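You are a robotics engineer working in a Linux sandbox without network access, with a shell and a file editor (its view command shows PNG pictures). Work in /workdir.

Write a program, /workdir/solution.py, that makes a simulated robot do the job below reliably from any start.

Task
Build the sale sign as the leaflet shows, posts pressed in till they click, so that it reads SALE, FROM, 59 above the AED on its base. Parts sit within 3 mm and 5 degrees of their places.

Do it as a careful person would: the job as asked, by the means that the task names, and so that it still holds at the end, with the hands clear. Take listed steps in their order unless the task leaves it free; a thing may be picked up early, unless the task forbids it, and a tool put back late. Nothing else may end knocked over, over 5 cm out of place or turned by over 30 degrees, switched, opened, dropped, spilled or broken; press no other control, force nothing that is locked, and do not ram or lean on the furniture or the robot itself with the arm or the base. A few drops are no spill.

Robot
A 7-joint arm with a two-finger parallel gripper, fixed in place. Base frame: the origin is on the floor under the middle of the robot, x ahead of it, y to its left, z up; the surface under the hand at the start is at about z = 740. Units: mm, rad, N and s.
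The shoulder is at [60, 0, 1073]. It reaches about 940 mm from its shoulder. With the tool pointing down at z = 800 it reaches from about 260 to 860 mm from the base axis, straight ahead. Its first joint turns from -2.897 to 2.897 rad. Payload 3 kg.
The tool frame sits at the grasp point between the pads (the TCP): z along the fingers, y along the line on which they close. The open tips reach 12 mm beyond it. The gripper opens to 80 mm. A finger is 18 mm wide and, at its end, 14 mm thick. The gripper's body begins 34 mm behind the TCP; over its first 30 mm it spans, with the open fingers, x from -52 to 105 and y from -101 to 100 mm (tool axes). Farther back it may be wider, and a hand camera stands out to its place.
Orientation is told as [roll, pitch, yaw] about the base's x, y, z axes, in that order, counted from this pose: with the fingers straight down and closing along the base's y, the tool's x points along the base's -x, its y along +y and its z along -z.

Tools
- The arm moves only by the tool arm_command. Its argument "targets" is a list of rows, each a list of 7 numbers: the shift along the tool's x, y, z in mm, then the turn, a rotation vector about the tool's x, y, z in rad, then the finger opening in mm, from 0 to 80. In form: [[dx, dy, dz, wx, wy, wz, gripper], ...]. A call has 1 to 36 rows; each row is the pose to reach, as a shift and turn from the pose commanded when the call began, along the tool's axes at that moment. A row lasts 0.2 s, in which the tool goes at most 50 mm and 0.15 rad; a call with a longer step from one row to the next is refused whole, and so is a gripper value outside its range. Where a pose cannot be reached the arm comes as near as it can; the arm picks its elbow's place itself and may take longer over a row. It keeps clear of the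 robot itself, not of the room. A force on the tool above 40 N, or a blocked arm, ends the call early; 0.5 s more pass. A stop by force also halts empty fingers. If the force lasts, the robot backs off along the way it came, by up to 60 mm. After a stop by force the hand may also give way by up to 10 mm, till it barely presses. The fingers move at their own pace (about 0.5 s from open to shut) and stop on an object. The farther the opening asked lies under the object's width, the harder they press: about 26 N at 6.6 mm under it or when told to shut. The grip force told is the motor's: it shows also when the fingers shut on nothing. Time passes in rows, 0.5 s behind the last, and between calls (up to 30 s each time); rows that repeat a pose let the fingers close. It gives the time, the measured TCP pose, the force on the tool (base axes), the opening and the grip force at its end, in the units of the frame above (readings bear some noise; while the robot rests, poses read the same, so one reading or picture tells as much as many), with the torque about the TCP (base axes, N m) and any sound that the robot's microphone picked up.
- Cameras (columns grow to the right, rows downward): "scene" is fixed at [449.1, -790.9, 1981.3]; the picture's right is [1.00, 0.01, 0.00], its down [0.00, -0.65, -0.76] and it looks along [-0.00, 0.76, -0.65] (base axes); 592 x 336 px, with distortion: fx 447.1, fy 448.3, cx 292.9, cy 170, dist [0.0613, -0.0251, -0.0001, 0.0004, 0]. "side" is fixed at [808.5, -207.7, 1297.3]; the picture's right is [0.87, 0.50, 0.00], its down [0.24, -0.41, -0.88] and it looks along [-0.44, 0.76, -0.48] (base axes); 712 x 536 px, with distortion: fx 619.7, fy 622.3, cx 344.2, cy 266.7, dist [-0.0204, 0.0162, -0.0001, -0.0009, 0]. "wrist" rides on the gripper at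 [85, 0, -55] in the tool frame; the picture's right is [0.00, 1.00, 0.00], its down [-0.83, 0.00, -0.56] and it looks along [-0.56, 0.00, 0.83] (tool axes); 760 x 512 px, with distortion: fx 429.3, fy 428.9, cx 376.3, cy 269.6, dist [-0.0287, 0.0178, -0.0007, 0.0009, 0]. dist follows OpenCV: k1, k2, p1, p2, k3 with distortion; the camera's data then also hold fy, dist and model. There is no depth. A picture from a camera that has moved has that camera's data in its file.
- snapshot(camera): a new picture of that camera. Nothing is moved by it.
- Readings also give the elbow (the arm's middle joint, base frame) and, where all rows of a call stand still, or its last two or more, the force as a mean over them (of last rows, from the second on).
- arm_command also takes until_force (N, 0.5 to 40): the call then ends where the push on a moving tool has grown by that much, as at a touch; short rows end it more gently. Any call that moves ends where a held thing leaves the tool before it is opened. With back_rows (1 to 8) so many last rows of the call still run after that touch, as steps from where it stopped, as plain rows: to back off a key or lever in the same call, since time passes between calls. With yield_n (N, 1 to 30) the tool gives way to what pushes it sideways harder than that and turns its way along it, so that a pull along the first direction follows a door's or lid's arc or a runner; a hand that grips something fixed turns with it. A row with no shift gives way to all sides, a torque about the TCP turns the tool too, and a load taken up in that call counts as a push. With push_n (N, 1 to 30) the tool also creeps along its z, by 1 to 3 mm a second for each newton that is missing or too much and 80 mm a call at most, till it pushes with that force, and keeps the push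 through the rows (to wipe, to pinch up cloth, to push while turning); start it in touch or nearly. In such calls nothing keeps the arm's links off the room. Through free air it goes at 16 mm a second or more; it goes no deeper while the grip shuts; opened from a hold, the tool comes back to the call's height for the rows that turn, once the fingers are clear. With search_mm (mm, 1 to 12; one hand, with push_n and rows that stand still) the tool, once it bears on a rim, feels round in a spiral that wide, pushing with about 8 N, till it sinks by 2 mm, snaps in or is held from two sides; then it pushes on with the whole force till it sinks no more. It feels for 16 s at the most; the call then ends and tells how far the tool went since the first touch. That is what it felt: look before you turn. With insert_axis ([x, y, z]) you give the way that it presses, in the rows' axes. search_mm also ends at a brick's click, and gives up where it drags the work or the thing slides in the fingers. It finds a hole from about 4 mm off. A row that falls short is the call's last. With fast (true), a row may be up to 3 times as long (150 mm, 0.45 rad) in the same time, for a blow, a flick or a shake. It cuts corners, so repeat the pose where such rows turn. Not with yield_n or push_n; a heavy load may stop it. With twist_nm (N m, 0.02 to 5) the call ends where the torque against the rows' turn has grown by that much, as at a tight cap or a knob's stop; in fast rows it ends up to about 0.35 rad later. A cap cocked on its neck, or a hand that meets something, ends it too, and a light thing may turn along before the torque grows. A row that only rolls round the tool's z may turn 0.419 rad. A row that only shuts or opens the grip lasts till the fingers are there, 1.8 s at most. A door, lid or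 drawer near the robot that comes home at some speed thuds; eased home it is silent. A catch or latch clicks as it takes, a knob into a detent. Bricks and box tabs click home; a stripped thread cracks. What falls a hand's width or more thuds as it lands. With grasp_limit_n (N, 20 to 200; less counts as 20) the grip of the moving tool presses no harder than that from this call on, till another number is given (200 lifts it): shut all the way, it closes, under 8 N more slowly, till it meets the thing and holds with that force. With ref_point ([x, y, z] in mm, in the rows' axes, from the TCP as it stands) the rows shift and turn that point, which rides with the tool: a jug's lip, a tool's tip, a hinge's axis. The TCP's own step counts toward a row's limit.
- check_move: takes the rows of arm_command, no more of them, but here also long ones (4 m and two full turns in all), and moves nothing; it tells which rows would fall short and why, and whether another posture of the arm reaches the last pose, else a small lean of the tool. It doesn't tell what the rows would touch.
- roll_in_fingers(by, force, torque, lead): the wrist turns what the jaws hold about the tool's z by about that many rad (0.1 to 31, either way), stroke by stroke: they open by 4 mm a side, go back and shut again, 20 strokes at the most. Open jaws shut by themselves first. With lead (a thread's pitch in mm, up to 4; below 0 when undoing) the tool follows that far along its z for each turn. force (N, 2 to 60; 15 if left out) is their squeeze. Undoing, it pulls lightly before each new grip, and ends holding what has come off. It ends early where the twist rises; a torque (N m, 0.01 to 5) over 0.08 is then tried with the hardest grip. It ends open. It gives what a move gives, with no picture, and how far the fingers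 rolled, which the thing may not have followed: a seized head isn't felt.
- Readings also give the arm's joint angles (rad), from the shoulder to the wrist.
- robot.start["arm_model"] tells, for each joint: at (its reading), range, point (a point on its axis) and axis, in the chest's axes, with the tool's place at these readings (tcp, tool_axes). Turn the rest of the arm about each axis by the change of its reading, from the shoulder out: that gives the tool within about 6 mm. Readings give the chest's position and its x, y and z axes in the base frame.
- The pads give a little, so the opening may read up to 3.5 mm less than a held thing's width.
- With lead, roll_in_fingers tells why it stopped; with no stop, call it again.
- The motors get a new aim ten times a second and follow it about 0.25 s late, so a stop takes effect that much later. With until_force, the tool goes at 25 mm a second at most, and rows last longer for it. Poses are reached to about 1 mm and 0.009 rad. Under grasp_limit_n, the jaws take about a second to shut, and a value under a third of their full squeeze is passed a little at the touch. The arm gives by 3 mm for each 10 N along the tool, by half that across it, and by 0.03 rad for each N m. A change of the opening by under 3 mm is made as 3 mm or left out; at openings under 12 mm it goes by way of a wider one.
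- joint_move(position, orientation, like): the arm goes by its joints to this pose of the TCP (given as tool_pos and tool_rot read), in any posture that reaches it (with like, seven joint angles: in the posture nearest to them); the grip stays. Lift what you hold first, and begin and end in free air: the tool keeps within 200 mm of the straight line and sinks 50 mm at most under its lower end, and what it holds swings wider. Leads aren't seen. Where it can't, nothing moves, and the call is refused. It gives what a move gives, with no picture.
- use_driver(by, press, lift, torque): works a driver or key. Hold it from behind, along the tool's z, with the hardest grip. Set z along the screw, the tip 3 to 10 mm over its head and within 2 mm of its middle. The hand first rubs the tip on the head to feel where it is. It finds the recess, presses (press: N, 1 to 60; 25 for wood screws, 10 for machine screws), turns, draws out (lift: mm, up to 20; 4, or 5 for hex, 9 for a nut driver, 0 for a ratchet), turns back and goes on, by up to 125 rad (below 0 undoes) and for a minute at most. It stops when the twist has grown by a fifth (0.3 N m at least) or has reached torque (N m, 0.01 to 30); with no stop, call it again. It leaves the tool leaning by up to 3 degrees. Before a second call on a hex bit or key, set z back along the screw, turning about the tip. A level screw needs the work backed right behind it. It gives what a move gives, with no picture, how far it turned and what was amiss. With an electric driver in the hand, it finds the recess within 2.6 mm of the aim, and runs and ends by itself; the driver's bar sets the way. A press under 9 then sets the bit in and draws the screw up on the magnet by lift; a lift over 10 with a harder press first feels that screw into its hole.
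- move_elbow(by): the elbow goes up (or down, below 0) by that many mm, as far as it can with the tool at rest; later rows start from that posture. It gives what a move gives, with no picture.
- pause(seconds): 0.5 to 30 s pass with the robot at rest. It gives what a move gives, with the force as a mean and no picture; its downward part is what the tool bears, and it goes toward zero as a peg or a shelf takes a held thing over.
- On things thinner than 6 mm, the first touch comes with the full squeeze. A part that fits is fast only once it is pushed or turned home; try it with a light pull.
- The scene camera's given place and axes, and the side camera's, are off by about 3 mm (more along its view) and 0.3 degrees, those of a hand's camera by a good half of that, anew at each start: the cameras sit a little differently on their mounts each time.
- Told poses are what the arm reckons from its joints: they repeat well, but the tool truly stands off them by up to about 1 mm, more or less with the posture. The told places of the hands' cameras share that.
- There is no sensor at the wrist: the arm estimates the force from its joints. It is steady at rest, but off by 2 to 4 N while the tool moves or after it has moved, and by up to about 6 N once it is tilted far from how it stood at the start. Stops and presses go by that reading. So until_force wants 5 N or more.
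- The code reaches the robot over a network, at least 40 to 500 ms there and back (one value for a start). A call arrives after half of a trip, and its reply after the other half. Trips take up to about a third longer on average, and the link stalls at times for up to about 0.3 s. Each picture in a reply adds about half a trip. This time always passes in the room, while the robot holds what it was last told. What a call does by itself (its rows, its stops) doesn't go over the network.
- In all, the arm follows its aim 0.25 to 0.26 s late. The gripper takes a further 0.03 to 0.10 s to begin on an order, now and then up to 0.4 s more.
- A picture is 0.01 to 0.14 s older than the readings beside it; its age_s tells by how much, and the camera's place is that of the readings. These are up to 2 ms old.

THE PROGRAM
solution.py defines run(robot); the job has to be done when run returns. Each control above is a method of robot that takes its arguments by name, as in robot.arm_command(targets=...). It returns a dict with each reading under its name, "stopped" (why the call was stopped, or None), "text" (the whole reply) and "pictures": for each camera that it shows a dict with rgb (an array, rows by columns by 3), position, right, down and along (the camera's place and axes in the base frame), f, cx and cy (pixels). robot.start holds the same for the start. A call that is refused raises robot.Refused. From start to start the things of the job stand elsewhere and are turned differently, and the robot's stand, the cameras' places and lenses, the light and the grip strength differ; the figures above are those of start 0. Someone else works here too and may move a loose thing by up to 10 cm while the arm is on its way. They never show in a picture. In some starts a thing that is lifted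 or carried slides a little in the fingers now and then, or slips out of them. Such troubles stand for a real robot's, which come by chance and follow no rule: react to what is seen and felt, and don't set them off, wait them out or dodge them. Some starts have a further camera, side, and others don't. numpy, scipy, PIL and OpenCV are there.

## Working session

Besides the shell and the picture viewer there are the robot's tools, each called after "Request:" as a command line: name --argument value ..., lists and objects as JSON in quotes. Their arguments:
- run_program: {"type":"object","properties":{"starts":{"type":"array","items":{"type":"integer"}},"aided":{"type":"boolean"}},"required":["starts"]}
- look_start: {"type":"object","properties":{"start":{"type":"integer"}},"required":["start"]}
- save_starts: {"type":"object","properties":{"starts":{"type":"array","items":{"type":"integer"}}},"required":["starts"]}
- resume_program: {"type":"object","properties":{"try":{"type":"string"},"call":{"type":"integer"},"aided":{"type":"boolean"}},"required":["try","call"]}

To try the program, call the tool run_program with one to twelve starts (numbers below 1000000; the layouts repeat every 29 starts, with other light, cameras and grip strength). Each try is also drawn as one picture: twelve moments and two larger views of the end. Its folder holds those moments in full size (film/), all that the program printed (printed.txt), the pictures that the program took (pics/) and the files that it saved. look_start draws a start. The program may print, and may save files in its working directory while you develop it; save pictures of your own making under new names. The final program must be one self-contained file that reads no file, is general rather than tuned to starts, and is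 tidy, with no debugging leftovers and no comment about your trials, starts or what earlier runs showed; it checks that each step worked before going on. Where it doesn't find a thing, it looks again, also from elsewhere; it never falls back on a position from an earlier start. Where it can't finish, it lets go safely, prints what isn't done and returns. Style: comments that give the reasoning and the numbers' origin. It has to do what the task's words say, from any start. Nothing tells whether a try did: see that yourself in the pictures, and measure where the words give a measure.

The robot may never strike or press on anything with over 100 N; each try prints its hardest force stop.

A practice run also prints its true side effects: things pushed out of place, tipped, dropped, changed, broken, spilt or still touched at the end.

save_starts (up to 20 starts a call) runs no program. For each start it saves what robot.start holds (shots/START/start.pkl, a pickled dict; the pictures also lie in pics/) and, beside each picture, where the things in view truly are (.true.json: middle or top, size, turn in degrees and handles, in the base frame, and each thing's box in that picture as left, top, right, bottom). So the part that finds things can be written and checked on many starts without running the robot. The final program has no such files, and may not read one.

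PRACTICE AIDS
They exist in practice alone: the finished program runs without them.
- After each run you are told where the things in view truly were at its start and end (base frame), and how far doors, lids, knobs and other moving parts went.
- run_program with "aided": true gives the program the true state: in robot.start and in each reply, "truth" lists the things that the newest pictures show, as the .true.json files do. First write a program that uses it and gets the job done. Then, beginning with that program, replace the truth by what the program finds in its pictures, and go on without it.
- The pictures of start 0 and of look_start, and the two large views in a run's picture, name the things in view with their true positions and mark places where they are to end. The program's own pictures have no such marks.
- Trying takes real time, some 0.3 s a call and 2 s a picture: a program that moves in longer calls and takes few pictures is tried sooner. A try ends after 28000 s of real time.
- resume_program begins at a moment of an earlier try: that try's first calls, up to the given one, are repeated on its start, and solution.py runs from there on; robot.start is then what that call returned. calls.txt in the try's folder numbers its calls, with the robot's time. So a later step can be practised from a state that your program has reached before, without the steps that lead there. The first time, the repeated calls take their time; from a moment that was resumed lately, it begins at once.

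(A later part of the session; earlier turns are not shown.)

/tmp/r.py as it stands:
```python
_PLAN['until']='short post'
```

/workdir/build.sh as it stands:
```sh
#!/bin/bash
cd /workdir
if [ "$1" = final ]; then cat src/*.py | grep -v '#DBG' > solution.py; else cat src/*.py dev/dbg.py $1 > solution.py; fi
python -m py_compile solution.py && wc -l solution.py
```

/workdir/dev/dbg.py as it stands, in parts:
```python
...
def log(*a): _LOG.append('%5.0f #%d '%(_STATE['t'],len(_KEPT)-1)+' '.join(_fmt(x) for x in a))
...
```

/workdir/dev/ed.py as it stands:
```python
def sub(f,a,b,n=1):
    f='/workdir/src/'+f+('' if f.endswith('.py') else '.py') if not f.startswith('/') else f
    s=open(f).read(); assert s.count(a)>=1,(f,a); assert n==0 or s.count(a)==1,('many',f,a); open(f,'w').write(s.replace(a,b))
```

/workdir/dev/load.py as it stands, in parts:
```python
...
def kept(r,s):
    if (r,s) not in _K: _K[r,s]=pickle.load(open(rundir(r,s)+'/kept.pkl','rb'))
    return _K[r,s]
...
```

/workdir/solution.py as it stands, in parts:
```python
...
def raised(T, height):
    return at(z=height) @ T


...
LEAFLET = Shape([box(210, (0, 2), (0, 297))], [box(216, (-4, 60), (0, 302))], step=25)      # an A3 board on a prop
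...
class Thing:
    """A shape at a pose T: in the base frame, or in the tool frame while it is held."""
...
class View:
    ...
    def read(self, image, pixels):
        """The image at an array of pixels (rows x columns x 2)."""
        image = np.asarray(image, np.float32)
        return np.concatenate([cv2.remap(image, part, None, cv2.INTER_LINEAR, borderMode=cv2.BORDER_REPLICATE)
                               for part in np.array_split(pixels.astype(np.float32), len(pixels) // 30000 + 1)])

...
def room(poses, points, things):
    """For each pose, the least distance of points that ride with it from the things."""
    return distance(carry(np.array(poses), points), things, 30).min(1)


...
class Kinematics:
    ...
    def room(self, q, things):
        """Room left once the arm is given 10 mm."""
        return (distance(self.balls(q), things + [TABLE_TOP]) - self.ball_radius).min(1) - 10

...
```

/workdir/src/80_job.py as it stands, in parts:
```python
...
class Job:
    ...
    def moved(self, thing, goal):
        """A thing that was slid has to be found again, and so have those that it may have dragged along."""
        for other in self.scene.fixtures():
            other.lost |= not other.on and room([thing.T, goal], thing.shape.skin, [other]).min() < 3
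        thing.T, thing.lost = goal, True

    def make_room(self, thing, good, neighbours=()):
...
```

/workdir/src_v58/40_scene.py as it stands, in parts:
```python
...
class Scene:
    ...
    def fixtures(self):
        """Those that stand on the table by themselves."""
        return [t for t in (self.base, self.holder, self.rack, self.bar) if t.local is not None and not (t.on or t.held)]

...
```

```bash
cd /workdir && sed -n 215,416p src/60_steps.py
```

```text
            yield self.vacant(dataclasses.replace(anyhow, carrier=scene.holder, places=sockets, entry=TENON))
        for turns in ((0,), (-np.pi / 2, np.pi / 2)) if part.shape in CARDS else ():
            yield dataclasses.replace(anyhow, carrier=scene.rack, places=self.rack_places(part, turns), entry=RAIL_TOP - RACK_FLOOR)
        yield dataclasses.replace(table_step(part, any_grips(part, rough=True)), places=self.table_places(part))

    def gets_on(self, step, number):
        """Whether the part could be taken to a stage that comes before the one with this number."""
        return any(self.transfer(stage, thorough=False) for stage in itertools.islice(self.stages(step), number - 1))

    def detour(self, step):
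        """The next transfer for a part that is not as it came. It is best if a further one will be possible after it."""
        part, fallback = step.part, None
        for number, stage in enumerate(self.stages(step), 1):
            for _ in range(6):
                transfer = self.transfer(stage, thorough=len(stage.places) < 8)
                if transfer is None:
                    break
                if stage.carrier is step.carrier:
                    return transfer
                with self.scene.supposing():
                    part.on, part.local = None, stage.carrier.T @ transfer.place
                    if self.gets_on(step, fallback.dead_end if fallback else number) or (not part.read and self.transfer(step, thorough=False)):
                        return transfer
                fallback = fallback or dataclasses.replace(transfer, dead_end=number)
                stage.places = [place for place in stage.places if norm(place - transfer.place) > 70 * (stage.carrier is self.scene.rack)]
        return fallback

    # ---- sliding things within reach

    def fetch_store(self, step, stuck):
        """A slide of the rack or the holder that leads a loose part out of a dead end: (thing, slide), or None."""
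        part = step.part
        store = self.scene.holder if part.shape in POSTS else self.scene.rack
        towards = np.arctan2(*(self.kinematics.shoulder - store.T[:3, 3])[1::-1])
        goals = [at(far * np.cos(towards + side), far * np.sin(towards + side)) @ store.T @ at(yaw=turn)
                 for far, side, turn in grid((50, 100, 150), (0, 0.6, -0.6), (0, 0.3, -0.3))]
        with self.scene.supposing():
            if stuck.step.carrier is store:
                part.on, part.local = store, inv(store.T) @ part.T
            slide = self.shift(store, lambda: self.gets_on(step, stuck.dead_end), goals)
        return slide and (store, slide)

    def possible(self, steps):
        """Whether these steps could be done in turn."""
        if not steps:
            return True
        step = steps[0]
        for spot in {tuple(place[:3, 3]) for place in self.vacant(step).places}:
            places = [p for p in step.places if tuple(p[:3, 3]) == spot]
            if self.transfer(dataclasses.replace(step, places=places), thorough=False):
                with self.scene.supposing():
                    step.part.on, step.part.local = step.carrier, places[0]
                    if self.possible(steps[1:]):
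                        return True
        return False

    def roomy(self, step, limit):
        """Whether a grip that costs less than the limit would do, with 10 mm of reach to spare: a slide is not exact."""
        farther = at(*10 * unit(step.part.T[:2, 3] - self.kinematics.shoulder[:2])) @ step.part.T
        grips = [(cost, grip) for cost, grip in step.grips if cost < limit and self.kinematics.within_reach(farther @ grip)]
        return self.transfer(dataclasses.replace(step, grips=grips), thorough=False) is not None

    def all_roomy(self, steps, after=()):
        """Whether these steps would be easy to do in turn, once those others are done."""
        with self.scene.supposing():
            for step in [*after, *steps]:
                if step in steps and not self.roomy(self.vacant(step), 2.4 if step.part is self.scene.bar else 0.7):
                    return False
                step.part.on, step.part.local = step.carrier, self.vacant(step).places[0]
        return True

    def placeable(self, steps, spare=0):
        """Whether each part could be put in with a plain grip, wherever it comes from, with so much reach to spare."""
        base = self.scene.base
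        with self.scene.supposing():
            base.T = at(*spare * unit(base.T[:2, 3] - self.kinematics.shoulder[:2])) @ base.T
            for step in map(self.vacant, steps):
                if not any(self.insertion(step, place, grip) for place in step.places for cost, grip in step.grips if cost < 0.7):
                    return False
                step.part.on, step.part.local = base, step.places[0]
        return True

    def graspable(self, part):
        """Whether the part would be easy to take, once it had come down flat on the table."""
        with self.scene.supposing():
            part.T = part.flat()
            step = Step(part, TABLE_TOP, [], any_grips(part), gap=25)
            return (room([part.T], part.shape.skin, self.scene.things(but=[part]))[0] > 8
                    and any(self.descent(part, grip, step.opening(grip)) for _, grip in step.grips if (part.T @ grip)[2, 2] < -0.95))

    def touches(self, part):
        """Where the shut fingertips could press on a part, to draw it along: near its middle and with room, if possible."""
        frame, half = part.lying()
        face, touches = part.T @ frame @ at(z=half[2]), []
        for x, y, yaw, lean in grid((0, -0.35, 0.35, -0.7, 0.7), (0, -0.6, 0.6) if half[1] > 15 else [0],
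                                    np.arange(12) * np.pi / 6, (0.1, -0.25, 0.3, 0.5, 0.7, 0.9)):
            T = hand_pose(*carry(face, half * (x, y, 0)), yaw, lean) @ at(9 * np.sign(lean), 0, -12)
            touches.append((np.hypot(x, y) + abs(lean), raised(T, -carry(inv(face) @ T, TIPS)[:, 2].min() / face[2, 2])))
        others = self.scene.things(but=[part])
        free = [room([T], HAND, others + [TABLE_TOP])[0] if self.kinematics.within_reach(T) else 0 for _, T in touches]
        return by_cost((cost - spare / 20, inv(part.T) @ T) for (cost, T), spare in zip(touches, free) if spare > 4)

    def handles(self, thing):
        """Where a thing can be taken hold of to slide it: (grip, opening); with no opening, it is pressed from above."""
        def grips(xs, y, height, opening):
            return [(hand_pose(x, y, height, flip), opening) for x in xs for flip in (0, np.pi)]

        scene = self.scene
        if thing is scene.rack:     # by its front rails, the hand's body just above the strips
            return grips((10, -35, 55), SLOTS[0], RAIL_TOP + 7, 38)
        if thing is scene.base:
            return grips((0, -41, 41), 0, BASE_TOP - 4, 60)
        if thing is scene.holder:
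            return grips((0, -30, -60, 30, 60), 0, HOLDER_TOP - 3, 58)
        level = thing is scene.bar and thing.T[2, 2] > 0.999
        return (grips((0, -40, 40, -75, 75), 0, 15, 44) if level else []) + [(grip, 0) for _, grip in self.touches(thing)]

    def slide(self, thing, descent, opening, goal):
        """Whether the hand can take the thing from that descent to the goal, and rise there."""
        others = self.scene.things(but=[thing] + self.scene.contents(thing))
        poses = [T @ inv(thing.T) @ descent.end for T in line(thing.T, goal)]
        poses.append(raised(poses[-1], 30))
        return (hand_room(poses, opening, others).min() >= 0
                and self.kinematics.follow(line(descent.top, descent.end, 40) + poses, others, descent.posture) is not None)

    def shift(self, thing, good, goals=None, been=()):
        """The least slide of a thing after which good() holds: (descent, opening, goal), or None.

        It keeps 10 mm off other things, or as much as it has now, or had where it has been before.
        """
        scene, shoulder = self.scene, self.kinematics.shoulder[:2]
        fallen = thing in scene.parts
        if goals is None:
            turns, step = ([0] if fallen else np.arange(-2, 3) * 0.3, 18) if fallen or thing is scene.bar else (np.arange(-2, 3) * 0.2, 14)
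            changes = grid(np.arange(-12, 13) * step, np.arange(-12, 13) * step, turns)
            changes = changes[np.argsort(norm(changes * (1, 1, 160), axis=1))][1:]
            middle = carry(thing.T, thing.shape.middle)[:2]
            goals = [at(*middle + (x, y), 0, yaw) @ at(*-middle) @ thing.T for x, y, yaw in changes
                     if np.hypot(x, y) <= 12 * step and norm(middle + (x, y) - shoulder) < max(norm(middle - shoulder) + 1, 650)]
        moving = [thing] + scene.contents(thing)
        points = np.vstack([carry(inv(thing.T) @ t.T, t.shape.skin[::3]) for t in moving])
        others, handles = scene.things(but=moving), None
        need = min(0 if fallen else 10, room([thing.T, *been], points, others).min() - 1) - 3 * fallen      # it may brush along things
        for goal in goals:
            if room([goal], points, others)[0] < need or room(line(thing.T, goal, 10), points, others).min() < need:
                continue
            with scene.supposing():
                thing.T = goal
                if not good():
                    continue
            if handles is None:
                descents = ((self.descent(thing, grip, opening, 0 if opening else 3), opening) for grip, opening in self.handles(thing))
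                handles = list(itertools.islice((handle for handle in descents if handle[0]), 24))
            if not handles:
                break
            for descent, opening in handles:
                if self.slide(thing, descent, opening, goal):
                    return descent, opening, goal
        return None

    def shove(self, part):
        """A level push on the end of a part that lies between the rack's rails, till nearly half of it sticks out
        and can be taken: (descent, goal), or None. Drawn by a press from above, it would take the rack along."""
        rack = self.scene.rack
        points, middle = (carry(inv(rack.T) @ part.T, p) for p in (part.shape.skin, part.shape.middle))
        if (abs(middle) > RACK.high + (0, 0, 15)).any():
            return None
        others, level = self.scene.things(but=[part, rack]), max(points[:, 2].min(), RACK_FLOOR) + 1.5
        for side in (1, -1) if middle[0] > 0 else (-1, 1):
            far = RACK.high[0] - 8 - side * middle[0]
            goal = at(*side * far * rack.T[:3, 0]) @ part.T
            free = room(line(part.T, goal, 10), part.shape.skin, others)
            if far < 12 or free.min() < min(free[0] - 1, 4):
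                continue
            with self.scene.supposing():
                part.T = goal
                step = table_step(part, any_grips(part, rough=True))
                if not any(self.alone(step, grip) and self.descent(part, grip, step.opening(grip)) for _, grip in step.grips):
                    continue
            for lean, yaw, across in grid((0, 0.3, -0.25, 0.5), np.arange(4) * np.pi / 2, (0, -5, 5)):
                T = hand_pose(0, middle[1] + across, level, yaw, lean) @ at(9 * np.sign(lean), 0, -12)
                T[0, 3] += side * ((side * points[:, 0]).min() - (side * carry(T, TIPS)[:, 0]).max() - 5)      # 5 mm behind the part
                descent = self.descent(part, inv(part.T) @ rack.T @ T, 0)
                if descent and self.slide(part, descent, 0, goal):
                    return descent, goal
        return None

    def viewpoint(self, point, bearings, slants, distances, opening, load):
        """A free pose from which the camera looks at the point; the earlier of each choice is preferred."""
        things = self.scene.things(but=[load])
        for (_, bearing), (_, slant), (_, far) in sorted(
                itertools.product(*map(enumerate, (bearings, slants, distances))), key=lambda c: sum(n for n, _ in c)):
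            T = hand_pose(0, 0, 0, bearing, CAMERA_SLANT - slant)
            T[:3, 3] = point - carry(T @ CAMERA, [0, -0.1 * far, far])      # a little above the fingers in the picture
            clear = load is None or room([T @ load.T], load.shape.skin, things + [TABLE_TOP])[0] > 20
            if clear and self.open_to(T) and hand_room([T], opening, things)[0] > 20:
                found = self.kinematics.follow([T], things)
                if found and found[0] < 2:
                    return T, found[1][0]
        return None
```

```bash
cd /workdir && cat runs/061_start206/printed.txt; tail -30 runs/062_start206/log.txt | cut -c1-220; python - <<'E'
import pickle,numpy as np
np.set_printoptions(precision=1,suppress=True)
K=pickle.load(open('runs/062_start206/kept.pkl','rb'))
print(len(K))
k=K[-1]
for s in k['state']: print(s[0],s[1],None if s[2] is None else s[2][:3,3], None if s[2] is None else np.degrees(np.arctan2(s[2][1,0],s[2][0,0])).round(1))
print([i for i,k in enumerate(K) if k['prints']])
E
```

```text
The 9 has shifted in the fingers, so it is set down and taken anew.
Trying again: the SALE slipped out of the fingers.
Trying again: the SALE is not where it was.
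Trying again: the hand met something at the SALE.
Cannot go on: the hand met something at the SALE.
Not in place: SALE, top bar.
   60 #10 way 2 (1002 810) [0.95 0.86 -0.07 1.47 0.07 0.82 0.12]
   63 #11 check base 0.45 [0.41 -0.02 0.00 0.00 0.00 -0.18]
   68 #11 slid [497.0 548.0 770.1] [6.50 5.40 -0.60] 39.90
   71 #11 way 2 (849 1127) [0.90 0.25 -0.00 1.56 0.00 1.47 -0.00]
   75 #12 locate base 0.78
   75 #12 found again base [1.60 1.77 0.00]
   75 #12 == first long post
   75 #12 plan base 0.20 [0.00 0.00 179.0] [0.00 0.00 -1.00] [-82.0 0.00 34.0] [0.00 0.00 -1.00]
   78 #12 way 2 (1126 1051) [0.54 0.79 0.08 1.06 -0.06 1.29 1.53]
   83 #13 check post holder 0.90 [-0.71 0.76 0.00 0.00 0.00 -0.49]
   83 #13 check first long post 0.84 [-0.11 -0.10 0.45 0.91 3.67 -1.72]
   88 #14 grasp off [-0.33 -1.30 0.23 3.18 -1.22 2.99] 15.90
   90 #15 held (0.82 0.83 0.69 0.68 0.65 0.68 0.60 0.63 0.62) [0.14 -0.14 -3.71]
   90 #15 load 0.82 [0.13 -0.01 -0.12 2.97 -3.09 2.31] 0.74
   90 #15 way 2 (1109 1036) [0.95 0.30 -0.03 1.90 0.01 0.95 0.18]
   96 #16 held (0.83 0.84 0.70 0.70 0.66 0.65 0.62 0.61 0.62) [0.21 -0.15 -2.34]
   96 #16 load 0.83 [0.18 -0.02 -0.13 1.40 -2.11 3.40] 0.41
   99 #17 held (0.83 0.83 0.73 0.68 0.65 0.63 0.61 0.61 0.61) [0.18 -0.13 -2.17]
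   99 #17 load 0.83 [0.16 -0.04 -0.12 1.35 -2.04 6.26] 0.46
   99 #17 check base 0.70 [-0.06 -0.05 0.00 0.00 0.00 -0.50]
   99 #17 off [2.20 -0.20 8.28 -3.75 -5.46 -6.09]
  101 #18 check base 0.74 [0.05 0.08 0.00 0.00 0.00 0.58]
  101 #18 off [-1.11 0.21 2.46 0.86 3.05 2.55]
  102 #19 check base 0.73 [-0.21 -0.16 0.00 0.00 0.00 -0.38]
  102 #19 off [-0.11 -0.47 2.30 1.41 2.61 2.25]
  105 #19 down [0.00 0.00] True 1.95 0.00
  107 #19   !! (heard: snap)
  107 #19 press 20 True
  110 #19 == short post
  110 #19 rss 267
20
base None [496.3 548.  740. ] 41.8
post holder None [693.5 425.4 740. ] -52.3
card rack None [305.8 730.3 740. ] -40.0
top bar None [526.6 333.6 740. ] 150.4
first long post None [ -0.7  -0.3 179.1] -179.6
short post 1 [-60.   0.  29.] 0.0
second long post 1 [60.  0. 29.] 0.0
9 2 [-85.2  62.8   8. ] -0.0
3 2 [ 0.2 62.8  8. ] -0.0
5 2 [85.3 62.9  8. ] -0.0
FROM 2 [ 10.2 -61.4   7.9] 0.0
SALE 2 [10.2 -1.7  7.9] -0.1
[12]
```

```bash
cd /workdir && sed -i 's/other.lost |= not other.on and room/other.lost |= room/' src/80_job.py && cat > dev/mk206.py <<'E'
import sys,pickle,base64,numpy as np
K=pickle.load(open('/workdir/runs/062_start206/kept.pkl','rb')); k=dict(K[-1]); k.pop('pic'); k.pop('truth')
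k['prints']=K[12]['prints']
st=[list(s) for s in k['state']]
def at(x,y,z):
    T=np.eye(4); T[:3,3]=x,y,z; return T
for i,(x,z) in {4:(-82,34),5:(0,34),6:(82,34),7:(41,34),9:(-41,34),10:(0,134)}.items(): st[i][1],st[i][2],st[i][3]=0,at(x,0,z),False
k['state']=st
open('/tmp/r.py','w').write('''
import base64
_K=_pk.loads(base64.b64decode(%r))
def _survey(self):
    k=_K; S=self.scene; every=[S.base,S.holder,S.rack,S.bar]+S.parts
    for t,(n,on,local,held) in zip(every,k['state']): t.name,t.on,t.local,t.held=n,None if on is None else every[on],local,False
    S.leaflet=Thing('leaflet',LEAFLET,k['leaflet'][1]); S.room.local=k['room']; self.mount=k['mount']
    for t,p in zip(every,k.get('prints') or []): t.print=p
    F=S.strips[1]; T=F.T; F.on,F.local,F.lost=None,raised(T,-8),True
    self.done=[t for t in every if t.on is S.base]; self.arm.grip=0.0 if self.arm.opening<2 else self.arm.opening
    return True
Job.survey=_survey; Job.read_cards=Job.arrange=lambda self: True
_adv=Job.advance
Job.advance=lambda self,step,later: step.part in self.done or _adv(self,step,later)
'''%(base64.b64encode(pickle.dumps(k)),))
E
python dev/mk206.py && ./build.sh /tmp/r.py && python -c "import ast;ast.parse(open('solution.py').read())" && grep -n "def fixtures" -A4 src/40_scene.py
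```

```text
2470 solution.py
37:    def fixtures(self):
38-        """Those that stand on the table by themselves."""
39-        return [t for t in (self.base, self.holder, self.rack, self.bar) if t.local is not None and not (t.on or t.held)]
40-
41-    def contents(self, thing):
```

Request:
resume_program --try "runs/061_start206" --call 229

```text
start 206: the program ran to its end; ended at 907 s after 287 calls; force stops 0; side effects: none; picture: runs/063_start206/film.png
truly, at the start (base frame, mm): sign base middle [508.0, 559.0, 757.0], turned 42.0 degrees; number nine card middle [281.0, 832.0, 798.0], turned -40.0 degrees; number five card middle [411.0, 723.0, 798.0], turned -40.0 degrees; red word strip middle [274.0, 675.0, 768.0], turned -40.0 degrees; white word strip middle [312.0, 721.0, 773.0], turned -40.0 degrees; black top bar middle [527.0, 333.0, 748.0], turned -30.0 degrees; long post middle [693.0, 424.0, 862.0], turned -52.0 degrees; short post middle [656.0, 471.0, 809.0], turned -52.0 degrees; long post middle [730.0, 377.0, 862.0], turned -52.0 degrees; number three card middle [346.0, 778.0, 798.0], turned -40.0 degrees; card rack middle [306.0, 730.0, 751.0], turned -40.0 degrees
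truly, at the end (base frame, mm): sign base middle [497.0, 548.0, 757.0], turned 42.0 degrees; number nine card middle [527.0, 575.0, 824.0], turned 42.0 degrees; number five card middle [466.0, 520.0, 824.0], turned 42.0 degrees; red word strip middle [497.0, 548.0, 894.0], turned 42.0 degrees; white word strip middle [497.0, 548.0, 939.0], turned 42.0 degrees; black top bar middle [497.0, 548.0, 974.0], turned -139.0 degrees; long post middle [436.0, 494.0, 868.0], turned 42.0 degrees; short post middle [497.0, 548.0, 814.0], turned -139.0 degrees; long post middle [558.0, 602.0, 868.0], turned -138.0 degrees; post holder middle [693.0, 424.0, 754.0], turned -52.0 degrees; sale sign leaflet middle [657.0, 745.0, 873.0], turned -47.0 degrees
Trying again: the card rack is not where it was.
The sign is built.
```

```bash
cd /workdir && grep -v "held\|way" runs/063_start206/log.txt | cut -c1-200 | head -80
```

```text
  389 #-1 == first long post
  389 #-1 == short post
  389 #-1 == second long post
  389 #-1 == 5
  389 #-1 == 9
  389 #-1 == FROM
  389 #-1 == SALE
  389 #-1 search SALE [312.3 722.3 764.9]
  404 #2   cand 0.40 0.15 12.26 -0.11 [344.2 715.5 754.1] [-0.02 0.02 1.00]
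  404 #2   cand 0.72 0.00 3.45 0.65 [321.4 624.3 751.6] [-0.02 -1.00 0.03]
  404 #2   cand 0.44 0.00 -5.44 0.44 [231.1 654.6 823.4] [-0.99 0.10 0.10]
  404 #2   cand 0.33 0.00 3.13 0.28 [344.1 668.9 779.7] [-0.51 0.86 -0.04]
  404 #2   cand 0.81 0.00 8.73 0.47 [320.2 622.8 741.1] [0.01 -0.95 0.31]
  404 #2   cand 0.46 0.00 3.06 0.40 [340.7 684.0 754.0] [0.10 -0.98 -0.19]
  404 #2   cand 0.33 0.00 -0.15 0.33 [356.5 665.9 799.8] [-0.73 0.68 0.04]
  404 #2 found 3 0.65 [321.4 624.3 751.6] ()
  423 #5   cand 0.56 0.00 3.09 0.51 [321.0 623.2 759.4] [-0.03 -1.00 0.08]
  423 #5   cand 0.57 0.00 3.33 0.50 [321.0 622.7 760.4] [0.00 -1.00 -0.07]
  423 #5   cand 0.51 0.00 3.02 0.46 [342.1 686.3 749.0] [-0.01 0.90 -0.44]
  423 #5   cand 0.34 0.00 3.40 0.27 [356.2 739.4 765.5] [0.15 -0.90 0.42]
  423 #5   cand 0.40 0.00 3.59 0.33 [349.2 687.8 783.5] [-0.14 0.03 0.99]
  423 #5   cand 0.30 0.00 2.22 0.28 [274.2 688.6 790.7] [0.08 -0.02 1.00]
  423 #5   cand 0.24 0.00 4.86 0.09 [300.4 664.2 811.4] [-1.00 -0.02 0.01]
  423 #5 found 3 0.51 [321.0 623.2 759.4] ()
  423 #5 orient (0.00 0.00 0.00 0.00)
  423 #5 lies None False [0.03 1.00 0.08] [321.0 623.2 759.4]
  423 #5 plan card rack 1.35 [-65.0 1.50 25.0] [0.00 -1.00 0.00] [89.8 -62.5 84.0] [0.64 0.77 0.00]
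  446 #6 check card rack 0.17 [3.01 -1.78 0.00 0.00 0.00 20.2]
  446 #6 TROUBLE the card rack is not where it was
  449 #7 locate card rack 0.57
  449 #7 found again card rack [-26.5 -53.4 0.00]
  449 #7 slide SALE [-36.0 -90.0 0.00] 0 [-0.05 -0.09 -1.00]
  466 #7 slid [282.4 528.2 769.9] [1.60 2.80 7.50] 0.00
  471 #8 locate card rack 0.60
  471 #8 found again card rack [-26.8 -79.6 0.00]
  471 #8 search SALE [285.0 533.2 759.4]
  486 #11   cand 0.61 0.00 0.46 0.61 [287.6 538.8 758.4] [0.00 0.97 0.23]
  486 #11   cand 0.62 0.00 -2.61 0.62 [288.0 539.3 757.0] [-0.00 0.94 -0.35]
  486 #11   cand 0.65 0.00 1.02 0.65 [288.0 539.2 757.0] [-0.00 -0.94 0.34]
  486 #11   cand 0.30 0.00 3.46 0.23 [331.5 624.8 739.5] [-0.00 0.96 -0.27]
  486 #11   cand 0.34 0.00 0.28 0.34 [284.8 537.7 785.0] [0.28 -0.96 0.08]
  486 #11   cand 0.62 0.00 4.74 0.49 [136.0 376.4 809.1] [0.92 0.37 0.13]
  486 #11   cand 0.23 0.00 15.11 -0.43 [328.9 623.8 736.1] [-0.01 0.93 0.37]
  486 #11 found 3 0.65 [288.0 539.2 757.0] ()
  505 #14   cand 0.70 0.00 -0.02 0.70 [287.6 538.8 758.2] [-0.00 -0.95 0.30]
  505 #14   cand 0.70 0.00 -0.11 0.70 [287.6 538.8 758.2] [-0.00 -0.95 0.30]
  505 #14   cand 0.57 0.00 4.23 0.46 [250.1 516.5 738.3] [0.01 1.00 -0.06]
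  505 #14   cand 0.44 0.49 24.95 -0.62 [262.9 506.7 735.8] [0.18 0.96 0.22]
  505 #14   cand 0.18 0.00 9.98 -0.21 [307.0 584.7 746.1] [-0.07 -0.92 0.37]
  505 #14   cand 0.31 0.00 17.35 -0.46 [240.2 497.4 754.0] [0.09 0.11 0.99]
  505 #14   cand 0.24 0.00 3.99 0.14 [235.6 532.5 768.9] [-0.01 -0.02 1.00]
  505 #14 found 3 0.70 [287.6 538.8 758.2] ()
  505 #14 orient (0.00 0.00 0.00 0.00)
  505 #14 lies None False [0.00 0.95 0.30] [287.6 538.8 758.2]
  505 #14 shove SALE [45.0 -31.4 0.00] [208.9 593.8 762.5] [-0.57 -0.82 0.00] [-0.00 -0.00 -1.00]
  521 #14 level [209.0 593.7 768.7] [-1.00 -0.70 0.50]
  524 #14 shoved [254.4 562.1 768.5] [-1.10 0.10 1.40] None
  529 #15 locate card rack 0.68
  529 #15 found again card rack [-0.05 0.05 0.00]
  529 #15 search SALE [332.6 507.3 758.2]
  546 #18   cand 0.71 0.00 -0.07 0.71 [327.4 511.3 758.0] [-0.00 0.96 0.29]
  546 #18   cand 0.64 0.00 -0.24 0.64 [327.5 511.4 757.6] [-0.01 -0.95 0.31]
  546 #18   cand 0.64 0.00 -0.11 0.64 [327.5 511.4 757.5] [-0.00 -0.95 0.32]
  546 #18   cand 0.74 0.00 0.06 0.74 [327.4 511.3 757.9] [-0.00 -0.96 0.28]
  546 #18   cand 0.48 0.00 0.52 0.48 [327.0 512.2 755.8] [0.12 0.99 -0.06]
  546 #18   cand 0.26 0.00 -3.62 0.26 [323.3 607.9 798.8] [0.12 -0.27 0.95]
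  546 #18   cand 0.34 0.00 26.74 -0.90 [204.9 518.9 739.6] [-0.02 0.02 1.00]
  546 #18 found 3 0.74 [327.4 511.3 757.9] ()
  569 #21   cand 0.76 0.00 -0.33 0.76 [327.4 511.3 757.9] [-0.00 -0.95 0.32]
  569 #21   cand 0.76 0.00 -2.62 0.76 [327.4 511.3 757.9] [0.00 -0.95 -0.32]
  569 #21   cand 0.56 0.00 1.00 0.56 [327.0 510.7 759.9] [0.01 0.98 0.20]
  569 #21   cand 0.53 0.00 3.88 0.44 [250.6 516.2 743.0] [0.01 0.99 0.13]
  569 #21   cand 0.41 0.00 -0.23 0.41 [202.4 597.3 755.5] [-0.03 -0.94 -0.33]
  569 #21   cand 0.25 0.00 2.94 0.20 [441.1 550.4 772.3] [-0.08 -0.38 0.92]
  569 #21   cand 0.40 0.00 -0.51 0.40 [389.7 530.8 747.9] [-0.03 0.99 0.15]
  569 #21 found 3 0.76 [327.4 511.3 757.9] ()
  569 #21 orient (0.00 0.00 0.00 0.00)
  569 #21 lies None False [0.00 0.95 0.32] [327.4 511.3 757.9]
  569 #21 plan card rack 3.85 [-43.3 11.7 25.0] [0.00 -1.00 0.00] [-83.0 -62.5 84.0] [0.57 0.82 0.00]
  582 #22 check card rack 0.89 [0.12 -0.52 0.00 0.00 0.00 -0.42]
```

View /workdir/runs/063_start206/film.png

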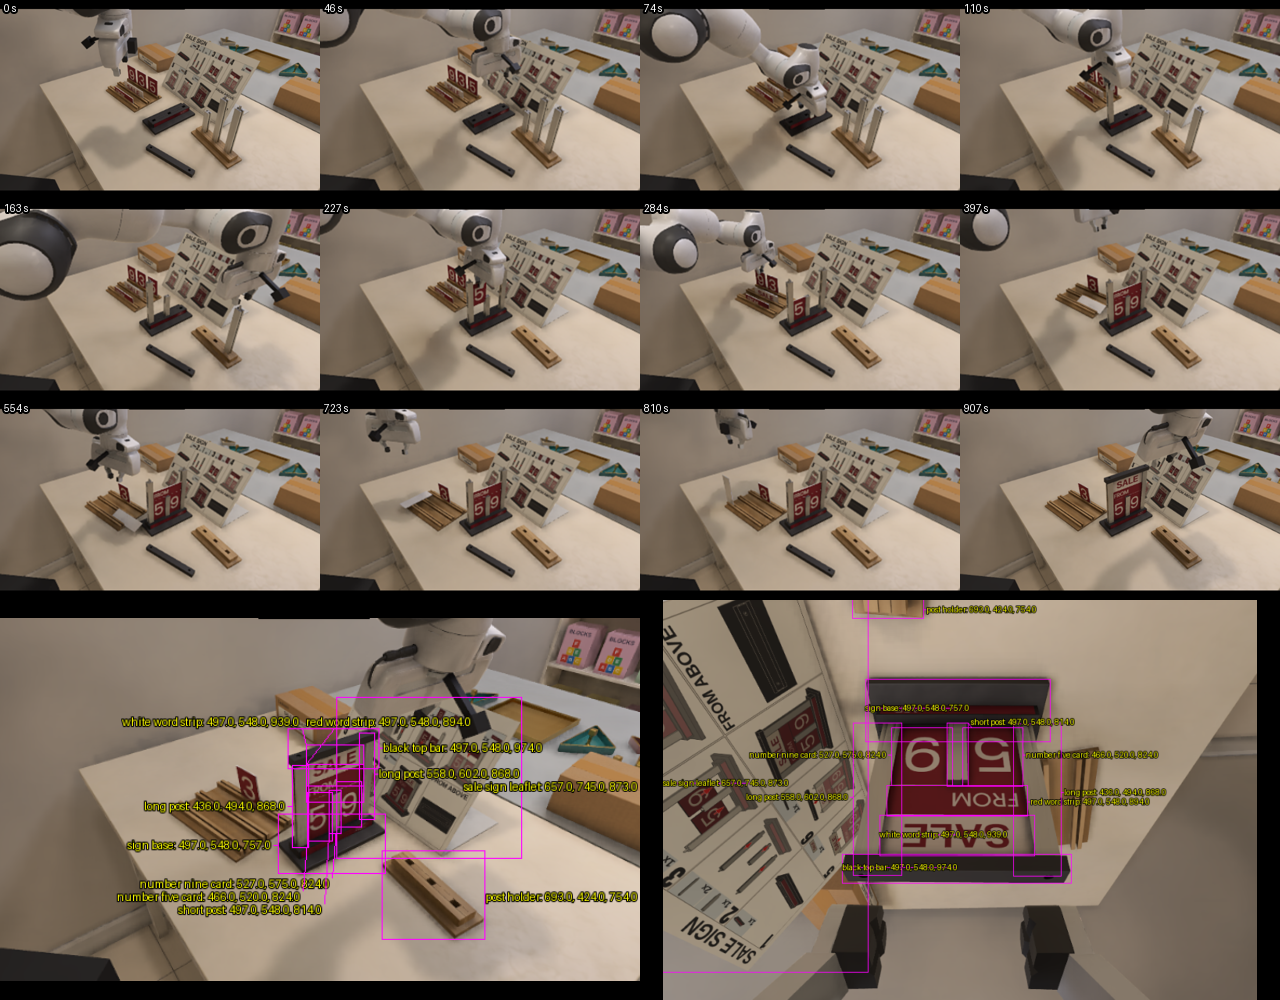

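```bash
cd /workdir && grep -v "held\|way\|cand" runs/063_start206/log.txt | cut -c1-200 | tail -n +36 | head -90
```

```text
  569 #21 lies None False [0.00 0.95 0.32] [327.4 511.3 757.9]
  569 #21 plan card rack 3.85 [-43.3 11.7 25.0] [0.00 -1.00 0.00] [-83.0 -62.5 84.0] [0.57 0.82 0.00]
  582 #22 check card rack 0.89 [0.12 -0.52 0.00 0.00 0.00 -0.42]
  594 #23 check SALE 0.88 [0.78 0.00 -0.46 -0.00 -1.32 0.00]
  601 #24 grasp off [-0.98 -0.63 -2.77 3.00 -2.13 2.79] 49.20
  603 #25 load 0.59 [0.55 0.00 -1.22 0.00 4.28 0.00] 1.48
  613 #26 load 0.56 [0.12 0.00 -1.19 0.00 1.40 0.00] 1.24
  616 #27 load 0.50 [0.10 0.00 -1.14 0.00 0.57 0.00] 1.17
  616 #27 off [-10.1 -0.79 0.52 -1.04 -4.09 -0.73]
  619 #28 down [0.00 0.00] True 11.89 0.00
  623 #28 down [0.00 0.90] True 11.69 0.00
  626 #28 down [0.00 -0.90] True 11.89 0.00
  630 #28 down [0.00 1.80] True 11.73 0.00
  634 #28 down [0.00 -1.80] True 12.00 0.00
  638 #28 down [0.00 2.70] True 11.79 0.00
  641 #28 down [0.00 -2.70] True 11.63 0.00
  645 #28 down [0.00 3.60] True 11.59 0.00
  649 #28 down [0.00 -3.60] True 11.56 0.00
  653 #29 load 0.46 [0.75 0.00 0.32 0.00 -1.74 0.00] 0.82
  656 #30 load 0.46 [0.78 0.00 0.32 0.00 -1.59 0.00] 0.85
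  656 #30 off [-11.0 -0.67 0.25 -0.35 0.20 -1.73]
  660 #31 down [0.00 0.00] True 11.26 0.00
  664 #31 down [0.00 0.90] True 11.16 0.00
  668 #31 down [0.00 -0.90] False -2.95 0.00
  670 #31 search SALE [128.2 607.5 824.0]
  688 #34 found 3 0.83 [149.3 634.7 763.2] ()
  707 #37 found 3 0.95 [149.0 634.4 763.4] ()
  707 #37 orient (0.00 0.00 0.00 0.00)
  707 #37 lies None False [-0.00 1.00 0.00] [149.0 634.4 763.4]
  707 #37 plan card rack 0.59 [0.00 1.50 25.0] [0.00 -1.00 0.00] [-83.0 -62.5 84.0] [0.57 0.82 0.00]
  723 #38 check card rack 0.96 [0.62 0.23 0.00 0.00 0.00 0.59]
  727 #39 check SALE 0.81 [0.17 -0.00 0.04 -0.00 -0.92 0.00]
  734 #40 grasp off [0.71 -0.46 -3.54 -1.29 -0.43 0.57] 49.20
  736 #41 load 0.73 [0.16 0.00 -0.54 0.00 -3.25 0.00] 0.80
  744 #42 load 0.92 [0.10 0.00 -0.33 0.00 -0.26 0.00] 0.37
  750 #43 load 0.88 [0.08 0.00 -0.33 0.00 -0.74 0.00] 0.39
  750 #43 off [-10.8 -0.46 0.07 1.20 0.11 -3.27]
  754 #44 down [0.00 0.00] True 12.90 0.00
  759 #44 down [0.00 0.90] True -1.30 0.00
  761 #44 search SALE [128.5 608.0 824.0]
  780 #47 found 3 0.88 [130.9 610.7 823.1] ()
  798 #50 found 3 0.85 [130.6 610.7 823.9] ()
  798 #50 orient (0.00 0.00 0.00 0.00)
  811 #51 orient (0.49 0.00 0.86 0.00)
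  811 #51 lies None True [-1.00 0.04 -0.00] [130.6 610.7 823.9]
  811 #51 plan base 2.08 [-36.0 0.00 43.0] [0.15 0.00 -0.99] [0.00 0.00 174.0] [0.11 0.10 -0.99]
  820 #52 check base 0.78 [-0.42 2.29 0.00 0.00 0.00 16.3]
  826 #53 check SALE 0.97 [0.00 -0.34 1.89 -5.21 0.00 -0.00]
  831 #54 grasp off [0.58 0.68 0.30 3.09 -3.91 -3.14] 2.70
  833 #55 load 0.96 [-0.96 0.00 0.11 0.00 -7.47 0.00] 1.55
  839 #56 load 0.67 [-0.05 0.00 0.01 0.00 -0.81 0.00] 0.12
  845 #57 load 0.55 [-0.29 0.00 -0.24 0.00 0.86 0.00] 0.41
  845 #57 check base 0.83 [-0.37 -0.37 0.00 0.00 0.00 0.84]
  845 #57 off [1.41 0.58 7.72 0.21 1.66 0.60]
  847 #58 check base 0.83 [0.23 0.12 0.00 0.00 0.00 0.46]
  847 #58 off [-0.22 0.39 3.56 0.69 -0.99 0.54]
  849 #59 unmoved 0.98
  853 #59 down [0.00 0.00] True 1.18 0.00
  860 #60 check base 0.78 [-0.48 0.20 0.00 0.00 0.00 -2.45]
  860 #60 seated SALE (0.94 0)
  860 #60 == top bar
  860 #60 plan base 0.88 [-28.0 0.00 15.0] [0.00 0.00 -1.00] [0.00 0.00 226.0] [0.00 0.00 -1.00]
  867 #61 check base 0.78 [0.33 0.05 0.00 0.00 0.00 0.69]
  873 #62 check top bar 0.76 [0.44 -0.36 0.00 0.00 0.00 -0.84]
  876 #63 grasp off [-0.15 0.75 -0.16 -1.22 6.29 1.06] 21.60
  879 #64 load 0.93 [-0.43 0.00 0.05 0.00 -1.71 0.00] 0.49
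  886 #65 load 0.77 [-0.44 0.00 0.11 0.00 -3.69 0.00] 0.62
  891 #66 load 0.76 [-0.25 0.00 -0.20 0.00 -8.14 0.00] 1.28
  891 #66 check base 0.75 [-0.18 -0.16 0.00 0.00 0.00 0.00]
  891 #66 off [1.35 0.70 8.03 1.37 -11.6 4.33]
  893 #67 check base 0.88 [-0.04 -0.02 0.00 0.00 0.00 0.00]
  893 #67 off [-0.27 0.19 3.84 -0.67 0.60 -4.29]
  895 #68 unmoved 1.00
  897 #68 down [0.00 0.00] True -0.08 0.00
  905 #69 check base 0.78 [-0.26 0.37 0.00 0.00 0.00 -1.90]
  905 #69 seated top bar 1.00 0.85
  907 #70 check base 0.77 [0.01 0.01 0.00 0.00 0.00 0.13]
  907 #70 seated 9 (0.95 0)
  907 #70 seated 5 (0.95 0)
  907 #70 seated FROM (0.90 0)
  907 #70 seated SALE (0.93 0)
  907 #70 seated top bar 1.00 0.83
  907 #70 rss 293
```

```bash
cd /workdir/dev && cat > e.py <<'E'
from ed import sub
sub('80_job','''        for other in self.scene.fixtures():
            other.lost |= room([thing.T, goal], thing.shape.skin, [other]).min() < 3
        thing.T, thing.lost = goal, True
''','''        touched = [other for other in self.scene.fixtures() if room([thing.T, goal], thing.shape.skin, [other]).min() < 3]
        for other in [thing] + touched:
            self.homes.setdefault(other, other.T)
            other.lost = True
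        thing.T = goal
''')
E
python e.py; cd ..; sed -n 258,303p src/80_job.py
```

```text
            if part.off(scene.base.T @ place) < 3:
                self.accept(part, place)
        log("lies", part.on and part.on.name, part.read, part.T[2, :3], carry(part.T, part.shape.middle))  #DBG

    # ---- sliding things within reach

    def slide(self, thing, plan):
        descent, opening, goal = plan
        arm, handle = self.arm, inv(thing.T) @ descent.end
        self.homes.setdefault(thing, thing.T)
        log("slide", thing.name, carry(goal, thing.shape.middle) - carry(thing.T, thing.shape.middle), opening, descent.end[:3, 2])  #DBG
        arm.jaws(opening)
        self.travel(descent.top, descent.posture)
        if opening:
            self.check(self.look(), thing)
        self.went(arm.move(thing.T @ handle, 8, until_force=10))
        if opening:
            arm.shut(gently=False)
            arm.move(goal @ inv(thing.T) @ arm.aim, 6)
        else:
            arm.lower(12, 6)
            arm.wipe(goal @ inv(thing.T) @ arm.aim, 8)
        log("slid", arm.T[:3, 3], arm.force, arm.opening)  #DBG
        self.moved(thing, goal)
        arm.jaws(opening)
        self.went(arm.move(raised(arm.aim, 30)))

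    def shove(self, part, descent, goal):
        arm = self.arm
        log("shove", part.name, (goal - part.T)[:3, 3], descent.end[:3, 3], descent.end[:3, 0], descent.end[:3, 2])  #DBG
        arm.jaws(0)
        self.travel(descent.top, descent.posture)
        self.went(arm.move(raised(descent.end, 3), 8, until_force=10))
        arm.move(raised(arm.aim, 0.8 if arm.lower(6, 5, 1) else 3))     # the tips feel for the rack's floor, and stay just off it
        log("level", arm.T[:3, 3], arm.force)  #DBG
        arm.move(goal @ inv(part.T) @ arm.aim, 5, until_force=10)
        log("shoved", arm.T[:3, 3], arm.force, arm.stopped)  #DBG
        self.moved(part, goal)
        self.went(arm.move(raised(arm.aim, 30)))

    def moved(self, thing, goal):
        """A thing that was slid has to be found again, and so have those that it may have dragged along."""
        touched = [other for other in self.scene.fixtures() if room([thing.T, goal], thing.shape.skin, [other]).min() < 3]
        for other in [thing] + touched:
            self.homes.setdefault(other, other.T)
            other.lost = True
```

```bash
cd /workdir/dev && cat > e.py <<'E'
from ed import sub
sub('80_job','''        self.homes.setdefault(thing, thing.T)
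        log("slide"''','''        log("slide"''')
E
python e.py; cd ..; ./build.sh final; python dev/lint.py; rm -rf src_v59; cp -r src src_v59; cp solution.py /tmp/final_v59.py; md5sum solution.py; grep -n "DBG\|log(" solution.py | head
```

```text
2357 solution.py
unused def run 2349
longest [138, 138, 138, 139, 139, 139, 144, 146]
aa47d560d991794e1cab8f08540ceba8  solution.py
338:        logs = np.log(cv2.GaussianBlur(self.image, (0, 0), 0.8) + 4)
402:    a, b = (np.diff(np.log(view.read(view.image, across).mean(0) + 4), axis=0) for view in (before, after))
```

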